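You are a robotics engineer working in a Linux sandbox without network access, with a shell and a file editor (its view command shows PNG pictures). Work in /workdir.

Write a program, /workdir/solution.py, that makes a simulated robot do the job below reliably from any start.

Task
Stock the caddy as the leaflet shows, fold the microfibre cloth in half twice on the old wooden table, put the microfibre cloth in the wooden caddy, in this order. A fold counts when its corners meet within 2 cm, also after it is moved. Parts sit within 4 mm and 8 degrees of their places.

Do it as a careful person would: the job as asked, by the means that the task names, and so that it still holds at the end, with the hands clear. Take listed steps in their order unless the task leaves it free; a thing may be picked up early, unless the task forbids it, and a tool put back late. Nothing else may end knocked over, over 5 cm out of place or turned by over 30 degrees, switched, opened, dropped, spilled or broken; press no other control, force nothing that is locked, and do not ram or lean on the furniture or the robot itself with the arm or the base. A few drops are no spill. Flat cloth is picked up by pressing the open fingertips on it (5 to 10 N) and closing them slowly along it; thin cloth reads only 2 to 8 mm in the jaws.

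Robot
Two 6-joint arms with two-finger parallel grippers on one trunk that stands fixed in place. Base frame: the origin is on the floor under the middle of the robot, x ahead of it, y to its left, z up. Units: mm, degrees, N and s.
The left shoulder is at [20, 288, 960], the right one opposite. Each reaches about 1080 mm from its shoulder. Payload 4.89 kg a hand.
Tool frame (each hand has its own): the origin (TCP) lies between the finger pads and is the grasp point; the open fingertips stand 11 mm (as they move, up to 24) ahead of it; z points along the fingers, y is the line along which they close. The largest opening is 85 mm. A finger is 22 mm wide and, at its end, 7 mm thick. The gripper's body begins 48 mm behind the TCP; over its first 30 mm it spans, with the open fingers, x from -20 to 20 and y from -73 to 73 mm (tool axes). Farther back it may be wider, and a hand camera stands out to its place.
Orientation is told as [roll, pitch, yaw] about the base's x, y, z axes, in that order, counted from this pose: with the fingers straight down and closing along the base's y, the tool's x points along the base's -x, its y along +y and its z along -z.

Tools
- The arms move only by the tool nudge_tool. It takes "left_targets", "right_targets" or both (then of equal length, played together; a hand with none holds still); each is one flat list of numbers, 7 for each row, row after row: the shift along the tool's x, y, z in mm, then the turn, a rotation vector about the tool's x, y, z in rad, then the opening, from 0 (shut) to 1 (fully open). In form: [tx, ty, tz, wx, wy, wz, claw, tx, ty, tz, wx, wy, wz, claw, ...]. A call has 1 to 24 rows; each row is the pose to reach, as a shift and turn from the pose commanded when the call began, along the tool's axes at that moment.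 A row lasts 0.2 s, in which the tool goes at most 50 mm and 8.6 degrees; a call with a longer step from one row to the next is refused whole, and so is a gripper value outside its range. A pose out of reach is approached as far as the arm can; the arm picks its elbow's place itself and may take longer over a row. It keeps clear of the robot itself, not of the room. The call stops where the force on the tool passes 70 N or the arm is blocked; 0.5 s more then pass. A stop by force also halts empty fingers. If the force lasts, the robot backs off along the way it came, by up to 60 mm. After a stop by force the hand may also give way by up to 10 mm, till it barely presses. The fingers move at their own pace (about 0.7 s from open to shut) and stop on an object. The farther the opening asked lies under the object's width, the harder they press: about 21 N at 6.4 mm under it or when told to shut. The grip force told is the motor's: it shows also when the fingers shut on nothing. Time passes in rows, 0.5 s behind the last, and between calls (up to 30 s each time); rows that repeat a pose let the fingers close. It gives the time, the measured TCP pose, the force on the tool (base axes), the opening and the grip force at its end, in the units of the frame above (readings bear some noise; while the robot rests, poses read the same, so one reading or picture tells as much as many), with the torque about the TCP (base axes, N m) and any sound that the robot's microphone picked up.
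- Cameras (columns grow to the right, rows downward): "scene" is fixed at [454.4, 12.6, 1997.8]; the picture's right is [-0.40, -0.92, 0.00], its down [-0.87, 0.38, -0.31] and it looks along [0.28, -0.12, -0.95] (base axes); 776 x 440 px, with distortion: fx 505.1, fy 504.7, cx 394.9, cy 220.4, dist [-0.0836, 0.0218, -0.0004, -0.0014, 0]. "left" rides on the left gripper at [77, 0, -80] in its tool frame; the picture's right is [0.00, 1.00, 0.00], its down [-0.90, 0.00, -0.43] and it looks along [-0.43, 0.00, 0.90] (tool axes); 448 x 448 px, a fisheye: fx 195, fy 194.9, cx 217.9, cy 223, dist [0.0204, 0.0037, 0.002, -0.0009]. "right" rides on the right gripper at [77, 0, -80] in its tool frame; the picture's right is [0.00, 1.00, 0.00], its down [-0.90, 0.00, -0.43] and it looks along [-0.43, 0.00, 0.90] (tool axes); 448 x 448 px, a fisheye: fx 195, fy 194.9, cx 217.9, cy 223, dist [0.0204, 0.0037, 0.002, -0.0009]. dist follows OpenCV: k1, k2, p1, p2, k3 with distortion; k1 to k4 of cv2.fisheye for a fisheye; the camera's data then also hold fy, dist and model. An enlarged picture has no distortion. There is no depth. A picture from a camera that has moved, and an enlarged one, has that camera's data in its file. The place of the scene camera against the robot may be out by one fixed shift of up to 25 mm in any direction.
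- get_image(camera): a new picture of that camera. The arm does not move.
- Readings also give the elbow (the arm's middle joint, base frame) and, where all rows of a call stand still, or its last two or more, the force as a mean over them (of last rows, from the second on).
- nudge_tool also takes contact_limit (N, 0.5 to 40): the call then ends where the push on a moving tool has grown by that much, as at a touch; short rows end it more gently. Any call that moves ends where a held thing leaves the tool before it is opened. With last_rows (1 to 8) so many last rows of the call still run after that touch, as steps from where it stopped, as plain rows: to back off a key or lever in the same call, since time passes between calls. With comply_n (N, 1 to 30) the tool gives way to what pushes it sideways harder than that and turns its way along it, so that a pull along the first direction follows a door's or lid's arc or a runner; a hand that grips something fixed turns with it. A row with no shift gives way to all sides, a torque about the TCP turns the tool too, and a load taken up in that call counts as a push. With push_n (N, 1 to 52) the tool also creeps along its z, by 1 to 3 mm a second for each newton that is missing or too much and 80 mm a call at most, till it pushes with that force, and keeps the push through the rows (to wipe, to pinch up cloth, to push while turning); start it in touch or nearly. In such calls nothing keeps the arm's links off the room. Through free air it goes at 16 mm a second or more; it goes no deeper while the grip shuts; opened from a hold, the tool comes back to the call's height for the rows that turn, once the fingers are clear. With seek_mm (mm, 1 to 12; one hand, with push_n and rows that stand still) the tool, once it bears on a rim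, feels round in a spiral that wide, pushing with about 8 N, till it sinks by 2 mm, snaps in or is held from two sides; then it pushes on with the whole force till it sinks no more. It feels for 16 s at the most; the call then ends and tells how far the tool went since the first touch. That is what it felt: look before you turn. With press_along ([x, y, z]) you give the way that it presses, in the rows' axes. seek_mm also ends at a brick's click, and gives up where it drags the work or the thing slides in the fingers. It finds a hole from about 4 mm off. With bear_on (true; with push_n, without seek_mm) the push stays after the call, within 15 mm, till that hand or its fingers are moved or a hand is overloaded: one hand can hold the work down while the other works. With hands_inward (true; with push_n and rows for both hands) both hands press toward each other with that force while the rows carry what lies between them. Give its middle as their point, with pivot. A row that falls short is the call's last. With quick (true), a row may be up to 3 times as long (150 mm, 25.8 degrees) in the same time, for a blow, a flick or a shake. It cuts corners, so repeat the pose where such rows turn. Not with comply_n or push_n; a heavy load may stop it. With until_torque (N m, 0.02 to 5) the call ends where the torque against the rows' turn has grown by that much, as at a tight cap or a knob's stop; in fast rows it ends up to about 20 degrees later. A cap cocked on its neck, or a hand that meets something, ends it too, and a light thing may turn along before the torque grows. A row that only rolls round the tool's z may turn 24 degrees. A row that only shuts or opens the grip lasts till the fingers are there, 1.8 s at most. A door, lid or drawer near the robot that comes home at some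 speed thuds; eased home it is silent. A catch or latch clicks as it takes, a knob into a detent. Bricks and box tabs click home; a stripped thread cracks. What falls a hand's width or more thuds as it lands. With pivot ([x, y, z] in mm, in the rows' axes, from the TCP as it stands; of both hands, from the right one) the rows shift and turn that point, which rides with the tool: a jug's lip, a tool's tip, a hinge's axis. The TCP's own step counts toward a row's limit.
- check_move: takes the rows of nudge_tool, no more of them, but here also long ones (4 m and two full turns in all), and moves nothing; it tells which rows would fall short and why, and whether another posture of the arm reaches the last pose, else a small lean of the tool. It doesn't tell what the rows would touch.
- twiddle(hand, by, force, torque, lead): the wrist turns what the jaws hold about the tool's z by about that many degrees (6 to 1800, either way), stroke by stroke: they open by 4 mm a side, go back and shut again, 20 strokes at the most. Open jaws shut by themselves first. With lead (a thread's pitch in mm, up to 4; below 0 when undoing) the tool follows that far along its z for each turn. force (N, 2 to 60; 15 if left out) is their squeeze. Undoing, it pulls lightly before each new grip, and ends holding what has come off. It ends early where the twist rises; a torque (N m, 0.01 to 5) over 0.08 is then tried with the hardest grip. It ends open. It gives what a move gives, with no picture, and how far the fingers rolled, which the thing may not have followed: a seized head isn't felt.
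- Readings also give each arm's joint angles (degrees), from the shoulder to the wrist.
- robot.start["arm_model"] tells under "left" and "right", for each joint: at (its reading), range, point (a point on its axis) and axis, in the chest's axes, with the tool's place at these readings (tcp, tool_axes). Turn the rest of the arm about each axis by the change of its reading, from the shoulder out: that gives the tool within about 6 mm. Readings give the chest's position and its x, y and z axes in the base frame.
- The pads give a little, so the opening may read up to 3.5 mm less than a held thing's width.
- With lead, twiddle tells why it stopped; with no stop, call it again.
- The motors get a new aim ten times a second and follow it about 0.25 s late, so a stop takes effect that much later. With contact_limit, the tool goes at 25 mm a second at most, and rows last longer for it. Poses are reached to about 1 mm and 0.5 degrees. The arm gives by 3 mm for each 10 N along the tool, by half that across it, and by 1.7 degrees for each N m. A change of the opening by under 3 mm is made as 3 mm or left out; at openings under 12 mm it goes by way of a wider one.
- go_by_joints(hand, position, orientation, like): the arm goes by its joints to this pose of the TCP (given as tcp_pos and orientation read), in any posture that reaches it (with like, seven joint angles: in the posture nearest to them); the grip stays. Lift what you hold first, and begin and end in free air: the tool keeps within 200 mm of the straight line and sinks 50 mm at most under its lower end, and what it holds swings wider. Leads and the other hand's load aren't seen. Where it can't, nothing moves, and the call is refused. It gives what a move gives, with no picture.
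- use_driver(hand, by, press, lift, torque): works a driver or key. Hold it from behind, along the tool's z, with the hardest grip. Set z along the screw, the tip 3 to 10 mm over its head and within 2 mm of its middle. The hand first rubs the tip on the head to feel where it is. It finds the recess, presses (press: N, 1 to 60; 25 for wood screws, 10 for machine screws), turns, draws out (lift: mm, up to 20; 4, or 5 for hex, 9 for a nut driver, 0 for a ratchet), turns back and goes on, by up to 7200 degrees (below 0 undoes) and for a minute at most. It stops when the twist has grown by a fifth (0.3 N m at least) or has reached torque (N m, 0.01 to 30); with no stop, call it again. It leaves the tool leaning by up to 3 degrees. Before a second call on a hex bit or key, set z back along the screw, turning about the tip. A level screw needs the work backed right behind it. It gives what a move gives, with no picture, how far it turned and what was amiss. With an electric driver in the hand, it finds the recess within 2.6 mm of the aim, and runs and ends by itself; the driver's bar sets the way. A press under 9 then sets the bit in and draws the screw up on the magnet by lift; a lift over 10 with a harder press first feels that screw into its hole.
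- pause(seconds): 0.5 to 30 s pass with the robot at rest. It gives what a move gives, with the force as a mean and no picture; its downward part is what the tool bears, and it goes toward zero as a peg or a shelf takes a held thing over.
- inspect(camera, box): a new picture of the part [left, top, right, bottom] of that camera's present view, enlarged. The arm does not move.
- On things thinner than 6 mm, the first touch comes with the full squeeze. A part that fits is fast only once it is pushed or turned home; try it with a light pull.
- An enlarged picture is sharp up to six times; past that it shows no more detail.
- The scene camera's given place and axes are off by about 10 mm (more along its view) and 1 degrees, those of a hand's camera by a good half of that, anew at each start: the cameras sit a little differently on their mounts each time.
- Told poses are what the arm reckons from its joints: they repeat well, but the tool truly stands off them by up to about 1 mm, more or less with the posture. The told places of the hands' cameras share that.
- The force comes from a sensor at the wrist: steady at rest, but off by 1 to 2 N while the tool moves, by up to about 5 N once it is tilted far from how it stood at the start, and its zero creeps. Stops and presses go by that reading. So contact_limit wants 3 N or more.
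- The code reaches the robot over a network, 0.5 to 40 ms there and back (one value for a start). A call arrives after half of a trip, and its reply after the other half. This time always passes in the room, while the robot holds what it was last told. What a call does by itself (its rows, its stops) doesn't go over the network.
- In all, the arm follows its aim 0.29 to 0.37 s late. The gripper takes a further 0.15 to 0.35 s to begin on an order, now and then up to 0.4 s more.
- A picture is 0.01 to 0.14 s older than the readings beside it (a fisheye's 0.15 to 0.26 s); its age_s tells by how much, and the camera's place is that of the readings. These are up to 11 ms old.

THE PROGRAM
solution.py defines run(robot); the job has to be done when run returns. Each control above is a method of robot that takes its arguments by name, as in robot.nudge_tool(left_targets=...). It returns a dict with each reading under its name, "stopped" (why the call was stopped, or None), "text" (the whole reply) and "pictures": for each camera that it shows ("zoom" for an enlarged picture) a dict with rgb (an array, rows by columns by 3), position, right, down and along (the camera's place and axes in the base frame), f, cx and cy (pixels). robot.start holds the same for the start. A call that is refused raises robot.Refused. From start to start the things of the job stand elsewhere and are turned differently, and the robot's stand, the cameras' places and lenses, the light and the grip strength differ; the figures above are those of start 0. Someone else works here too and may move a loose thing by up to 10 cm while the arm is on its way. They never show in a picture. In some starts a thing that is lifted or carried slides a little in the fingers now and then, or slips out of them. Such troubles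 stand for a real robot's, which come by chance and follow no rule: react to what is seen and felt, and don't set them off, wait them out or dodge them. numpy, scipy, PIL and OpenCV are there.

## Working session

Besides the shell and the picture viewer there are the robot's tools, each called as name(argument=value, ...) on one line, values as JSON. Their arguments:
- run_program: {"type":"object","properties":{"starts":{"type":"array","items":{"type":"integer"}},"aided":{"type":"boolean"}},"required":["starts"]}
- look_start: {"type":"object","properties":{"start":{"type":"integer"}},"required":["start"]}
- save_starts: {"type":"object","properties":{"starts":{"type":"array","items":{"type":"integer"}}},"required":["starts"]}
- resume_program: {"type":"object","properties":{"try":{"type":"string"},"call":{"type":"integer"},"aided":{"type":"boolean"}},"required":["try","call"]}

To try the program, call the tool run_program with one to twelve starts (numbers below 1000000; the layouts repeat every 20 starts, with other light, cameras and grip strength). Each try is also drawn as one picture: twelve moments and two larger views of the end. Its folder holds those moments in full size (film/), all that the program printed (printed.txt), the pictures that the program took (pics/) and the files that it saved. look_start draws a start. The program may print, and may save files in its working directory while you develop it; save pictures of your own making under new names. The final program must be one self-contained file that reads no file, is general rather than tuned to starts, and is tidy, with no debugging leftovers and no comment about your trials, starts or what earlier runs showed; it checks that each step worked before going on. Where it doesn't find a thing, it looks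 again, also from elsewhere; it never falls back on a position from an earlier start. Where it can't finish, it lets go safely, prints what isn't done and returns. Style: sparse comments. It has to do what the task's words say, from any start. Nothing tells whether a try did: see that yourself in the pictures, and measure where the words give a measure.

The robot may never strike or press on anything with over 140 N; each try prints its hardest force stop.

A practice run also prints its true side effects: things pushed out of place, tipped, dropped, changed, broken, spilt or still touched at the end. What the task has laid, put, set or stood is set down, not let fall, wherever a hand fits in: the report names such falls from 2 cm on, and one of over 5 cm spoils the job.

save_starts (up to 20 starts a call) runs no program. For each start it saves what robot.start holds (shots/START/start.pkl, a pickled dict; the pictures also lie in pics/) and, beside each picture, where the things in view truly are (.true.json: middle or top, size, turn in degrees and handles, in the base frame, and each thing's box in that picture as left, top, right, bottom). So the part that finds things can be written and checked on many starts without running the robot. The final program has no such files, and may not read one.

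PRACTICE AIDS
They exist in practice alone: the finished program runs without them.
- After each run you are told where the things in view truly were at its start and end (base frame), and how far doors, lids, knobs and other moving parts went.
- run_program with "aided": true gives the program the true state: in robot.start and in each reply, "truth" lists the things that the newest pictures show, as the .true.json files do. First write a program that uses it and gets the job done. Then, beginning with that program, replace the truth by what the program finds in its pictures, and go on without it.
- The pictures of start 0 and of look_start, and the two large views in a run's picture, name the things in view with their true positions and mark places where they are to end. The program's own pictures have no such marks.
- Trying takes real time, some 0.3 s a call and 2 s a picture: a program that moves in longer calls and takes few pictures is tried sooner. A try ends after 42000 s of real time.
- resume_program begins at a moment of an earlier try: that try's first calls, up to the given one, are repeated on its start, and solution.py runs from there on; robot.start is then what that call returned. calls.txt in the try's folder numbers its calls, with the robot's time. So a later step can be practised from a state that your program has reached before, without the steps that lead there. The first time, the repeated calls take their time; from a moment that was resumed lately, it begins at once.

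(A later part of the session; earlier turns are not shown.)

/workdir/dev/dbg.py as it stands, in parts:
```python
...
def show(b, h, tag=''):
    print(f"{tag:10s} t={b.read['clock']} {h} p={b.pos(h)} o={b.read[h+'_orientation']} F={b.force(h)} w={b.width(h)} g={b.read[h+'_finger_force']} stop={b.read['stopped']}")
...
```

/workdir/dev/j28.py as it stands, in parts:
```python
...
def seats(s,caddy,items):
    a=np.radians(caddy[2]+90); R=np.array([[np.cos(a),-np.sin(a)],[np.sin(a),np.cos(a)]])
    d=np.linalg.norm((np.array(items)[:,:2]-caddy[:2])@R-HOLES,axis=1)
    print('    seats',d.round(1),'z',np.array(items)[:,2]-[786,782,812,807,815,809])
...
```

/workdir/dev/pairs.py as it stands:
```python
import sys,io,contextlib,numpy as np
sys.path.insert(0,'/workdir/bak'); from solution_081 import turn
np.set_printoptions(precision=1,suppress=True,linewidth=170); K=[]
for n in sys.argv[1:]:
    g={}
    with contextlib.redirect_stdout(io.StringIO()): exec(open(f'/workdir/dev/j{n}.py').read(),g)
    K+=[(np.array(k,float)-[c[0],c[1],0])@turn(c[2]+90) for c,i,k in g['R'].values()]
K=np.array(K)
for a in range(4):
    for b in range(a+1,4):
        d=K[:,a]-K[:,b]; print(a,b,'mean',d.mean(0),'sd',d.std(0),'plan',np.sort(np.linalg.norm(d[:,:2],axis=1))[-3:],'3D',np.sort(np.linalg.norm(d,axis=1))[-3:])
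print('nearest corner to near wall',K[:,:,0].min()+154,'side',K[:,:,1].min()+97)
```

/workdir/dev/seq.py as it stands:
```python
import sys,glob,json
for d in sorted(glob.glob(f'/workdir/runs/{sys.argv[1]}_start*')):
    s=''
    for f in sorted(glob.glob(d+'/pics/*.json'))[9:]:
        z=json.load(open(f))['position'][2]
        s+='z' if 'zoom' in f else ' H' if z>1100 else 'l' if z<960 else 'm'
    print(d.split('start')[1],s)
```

```bash
cd /workdir && cat > dev/j86.py <<'E'
import numpy as np
exec(open('/workdir/dev/j28.py').read().split("\nR={")[0])
R={1800:([730,-178,-90],[[850,-236,786],[852,-121,782],[806,-178,812],[798,-254,807],[869,-179,815],[800,-103,809]],[[592,-251,768],[603,-252,777],[604,-253,759],[598,-248,763]]),
2803:([668,-185,-93],[[786,-247,786],[793,-131,782],[744,-189,812],[733,-264,807],[806,-191,815],[741,-111,809]],[[529,-250,768],[539,-251,777],[539,-255,759],[535,-250,764]]),
3805:([678,-143,-90],[[799,-201,786],[801,-85,782],[755,-142,812],[748,-218,807],[816,-142,815],[747,-66,809]],[[541,-216,768],[553,-218,777],[551,-215,759],[547,-212,764]]),
4807:([748,-131,-89],[[869,-186,786],[869,-70,782],[824,-129,812],[819,-204,807],[886,-126,815],[815,-52,809]],[[609,-201,769],[621,-204,777],[616,-203,759],[614,-199,764]]),
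5808:([688,-43,-90],[[807,-101,786],[811,15,782],[764,-43,812],[757,-119,807],[825,-43,815],[757,32,809]],[[549,-116,768],[561,-115,777],[557,-113,759],[555,-118,764]]),
6809:([632,-158,-90],[[752,-216,786],[755,-100,782],[709,-159,812],[701,-235,807],[770,-158,815],[701,-82,809]],[[493,-227,767],[505,-226,776],[506,-221,759],[503,-223,764]]),
7810:([647,-142,-94],[[763,-207,786],[773,-92,782],[723,-147,812],[711,-222,807],[784,-150,815],[721,-71,809]],[[512,-205,769],[519,-207,776],[515,-207,759],[507,-194,763]]),
8811:([634,-137,-91],[[752,-197,786],[757,-82,782],[709,-139,812],[701,-215,807],[772,-140,815],[704,-63,809]],[[500,-209,768],[510,-210,777],[511,-210,759],[506,-206,764]]),
9818:([766,-142,-88],[[889,-196,786],[886,-80,782],[842,-139,812],[837,-216,807],[903,-137,815],[832,-64,809]],[[629,-225,766],[641,-220,776],[644,-223,759],[642,-231,764]]),
10812:([648,-146,-90],[[767,-204,786],[770,-88,782],[724,-147,812],[718,-222,807],[786,-145,815],[717,-71,809]],[[509,-223,768],[521,-220,777],[521,-223,759],[518,-228,764]]),
11801:([698,-45,-90],[[818,-102,786],[819,13,782],[774,-46,812],[766,-121,807],[836,-45,815],[767,31,809]],[[560,-115,769],[571,-117,777],[567,-117,759],[564,-113,764]]),
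12814:([731,-183,-88],[[854,-236,786],[851,-121,782],[807,-179,812],[803,-256,807],[868,-177,815],[797,-104,809]],[[591,-267,767],[603,-264,777],[603,-262,759],[600,-265,764]])}
for s,(c,i,k) in R.items(): show(s,k); seats(s,np.array(c,float),i)
E
python dev/j86.py | cut -c1-60 | paste - -; python dev/pairs.py 85 86; python dev/seq.py 086; cmp solution.py bak/solution_085.py && echo same; python dev/lint.py
```

```text
1800 plan max 12.2  3D max 18.1  L1-L4 [  1  -1 -18]  L2-L3 	    seats [0.  1.  0.  1.  2.2 1.4] z [0 0 0 0 0 0]
2803 plan max 11.2  3D max 18.4  L1-L4 [  0  -4 -18]  L2-L3 	    seats [2.5 2.5 0.1 0.5 0.3 1.7] z [0 0 0 0 0 0]
3805 plan max 12.2  3D max 18.4  L1-L4 [ -2   3 -18]  L2-L3 	    seats [1.  1.  1.4 1.4 0.  1. ] z [0 0 0 0 0 0]
4807 plan max 12.4  3D max 18.7  L1-L4 [ -5   1 -18]  L2-L3 	    seats [0.9 0.9 0.7 1.9 1.6 1.9] z [0 0 0 0 0 0]
5808 plan max 12.0  3D max 18.5  L1-L4 [ -4   2 -18]  L2-L3 	    seats [1.  1.  0.  0.  1.4 1. ] z [0 0 0 0 0 0]
6809 plan max 14.3  3D max 17.7  L1-L4 [  1   5 -17]  L2-L3 	    seats [0.  1.  1.4 1.  1.  0. ] z [0 0 0 0 0 0]
7810 plan max 17.7  3D max 22.0  L1-L4 [ -4   0 -17]  L2-L3 	    seats [1.3 0.7 0.4 0.8 1.  0.1] z [0 0 0 0 0 0]
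8811 plan max 11.0  3D max 18.0  L1-L4 [  1   0 -18]  L2-L3 	    seats [1.  0.9 1.2 1.  1.6 0.8] z [0 0 0 0 0 0]
9818 plan max 15.1  3D max 17.5  L1-L4 [  3  -3 -17]  L2-L3 	    seats [1.1 0.2 0.4 0.8 1.2 0.5] z [0 0 0 0 0 0]
10812 plan max 12.4  3D max 18.2  L1-L4 [  0  -3 -18]  L2-L3	    seats [1. 0. 1. 1. 0. 1.] z [0 0 0 0 0 0]
11801 plan max 11.2  3D max 18.4  L1-L4 [ -4   0 -18]  L2-L3	    seats [1. 1. 1. 1. 1. 0.] z [0 0 0 0 0 0]
12814 plan max 13.0  3D max 18.1  L1-L4 [  0   2 -18]  L2-L3	    seats [1.3 0.2 1.3 0.7 0.9 0.7] z [0 0 0 0 0 0]
0 1 mean [-11.2   0.1  -8.8] sd [1.4 2.  0.7] plan [13. 13. 14.] 3D [16.2 16.4 16.4]
0 2 mean [-10.4  -0.    9. ] sd [2.9 2.9 0.8] plan [14.3 15.1 15.8] 3D [16.4 16.7 17.7]
0 3 mean [-6.  -1.8  4.3] sd [3.3 3.4 0.9] plan [10.8 12.1 14.3] 3D [11.2 13.5 14.5]
1 2 mean [ 0.8 -0.1 17.9] sd [2.8 2.7 0.3] plan [5.4 7.  7.1] 3D [18.8 19.3 19.3]
1 3 mean [ 5.1 -1.9 13.1] sd [2.6 4.9 0.5] plan [ 9.2 11.  17.7] 3D [16.3 16.8 22. ]
2 3 mean [ 4.3 -1.8 -4.8] sd [2.2 4.9 0.4] plan [11.3 11.3 15.3] 3D [12.  12.  15.8]
nearest corner to near wall 10.503330634322424 side 12.381753986410601
10812 mlzlzlzmlzlzlzlzmmzmzmzmmzlzmzmlzmzmzmmzlzlzlzmm H Hl Hlz Hlmmll H
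11801 mlzlzlzlzmlzlzlzmlzlzlzmmzlzlzmlzmzmzmmzlzlzlzmm Hl Hlz Hlmmll H
12814 mlzlzlzmlzlzlzlzmmzmzmzmmzlzlzllzlzlzmmzlzlzlzmm Hl Hlz Hlmmll H
1800 mlzlzlzlzlzmlzlzlzlzlzmmzmzmzmlzlzlzmmzmzmzmzmmzlzlzlzmm Hl Hlz Hlmmll H
2803 mlzlzlzmlzlzlzlzmmmzmzmzmmzlzlzmmzmzmzmzmzmzmmzlzlzlzmm Hl Hlz Hlmmll H
3805 mlzlzlzlzmlzlzlzlzmmzmzmzmmzlzlzmmzmzmzmmzlzlzlzmm H Hl Hlz Hlmmll H
4807 mlzlzlzlzmlzlzlzlzmmzmzmzllzlzlzlzmlzmzmzmmzlzlzmzmzmm Hl Hlz Hlmmll H
5808 mlzlzlzmlzlzlzlzmlzlzlzllzlzlzmmzmzmzmmzlzlzlzmm Hl Hlz Hlmmll H
6809 mlzlzlzmlzlzlzlzmmzmzmzmmzlzlzmmzmzmzmzmzmmzlzlzlzmm Hl Hlz Hlmmll H
7810 mlzlzlzlzmlzlzlzlzmlzlzlzmmzlzlzmmzmzmzmmzlzlzlzmm Hl Hlz Hlmmll H
8811 mlzlzlzlzmlzlzlzlzmmzmzmzmmzlzlzmzmmzmzmzmmzlzlzlzmm Hl Hlz Hlmmll H
9818 mlzlzlzlzlzmlzlzlzlzmmzmzmzmmzlzlzmlzmzlzmzmzmmzlzlzlzmm Hl Hlz Hlmmll H
same
unused def run
```

```bash
cd /workdir && python - <<'E'
import glob,cv2,numpy as np
fs=sorted(glob.glob('runs/086_start7810/pics/*.png'))
sel=fs[-12:-5]+fs[-1:]
ims=[cv2.resize(cv2.imread(f),(400,400),interpolation=cv2.INTER_AREA) for f in sel]
cv2.imwrite('pics/m.png',np.vstack([np.hstack(ims[:4]),np.hstack(ims[4:])])); print([f[-14:] for f in sel])
E
```

```text
['/166_right.png', '/171_right.png', '/185_right.png', '/190_right.png', 's/197_zoom.png', '/210_right.png', '/216_right.png', '/238_right.png']
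```

View /workdir/pics/m.png

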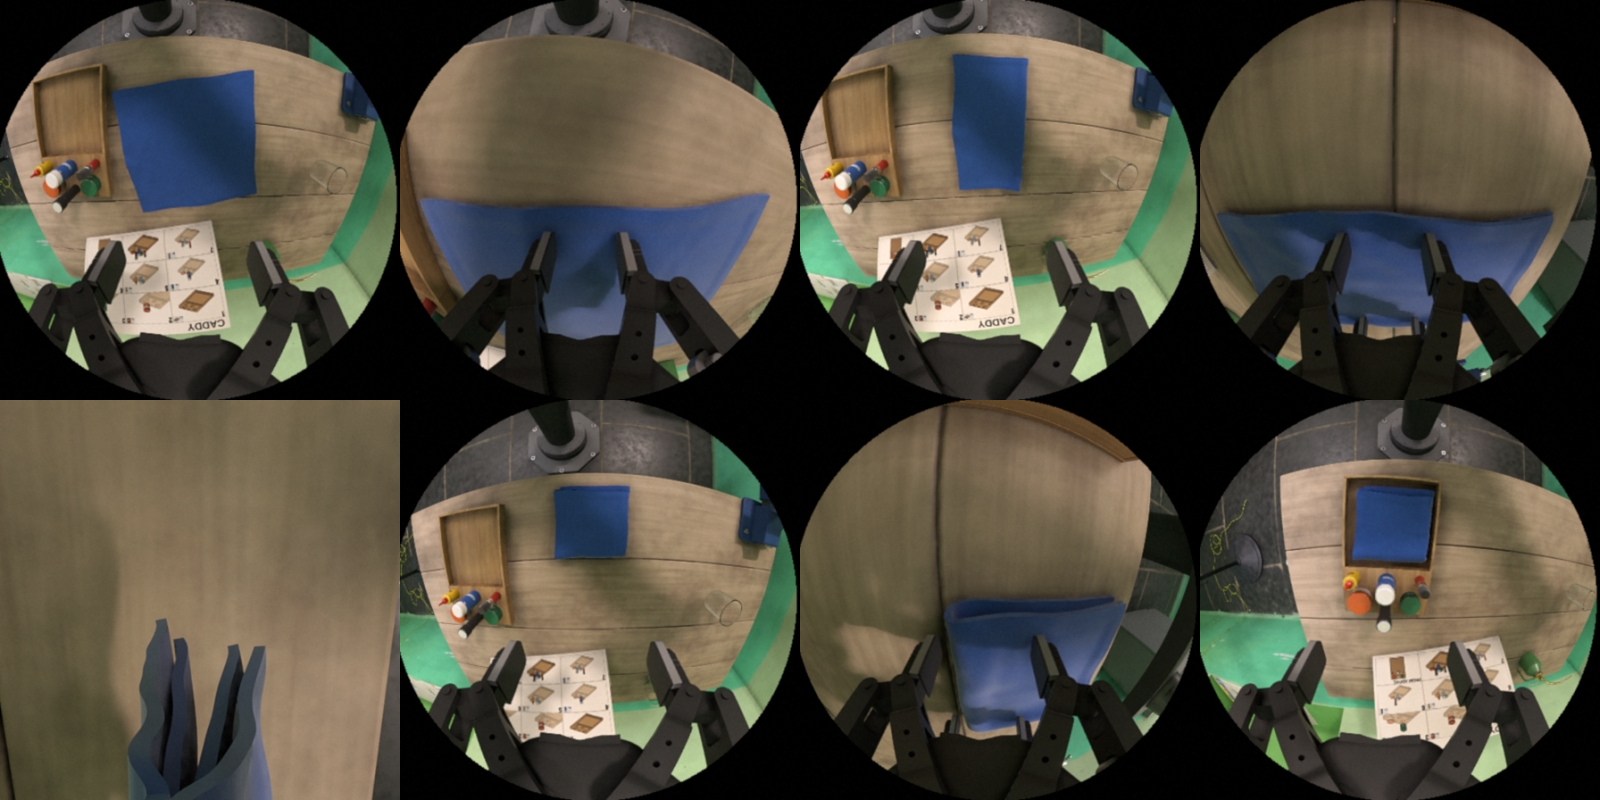

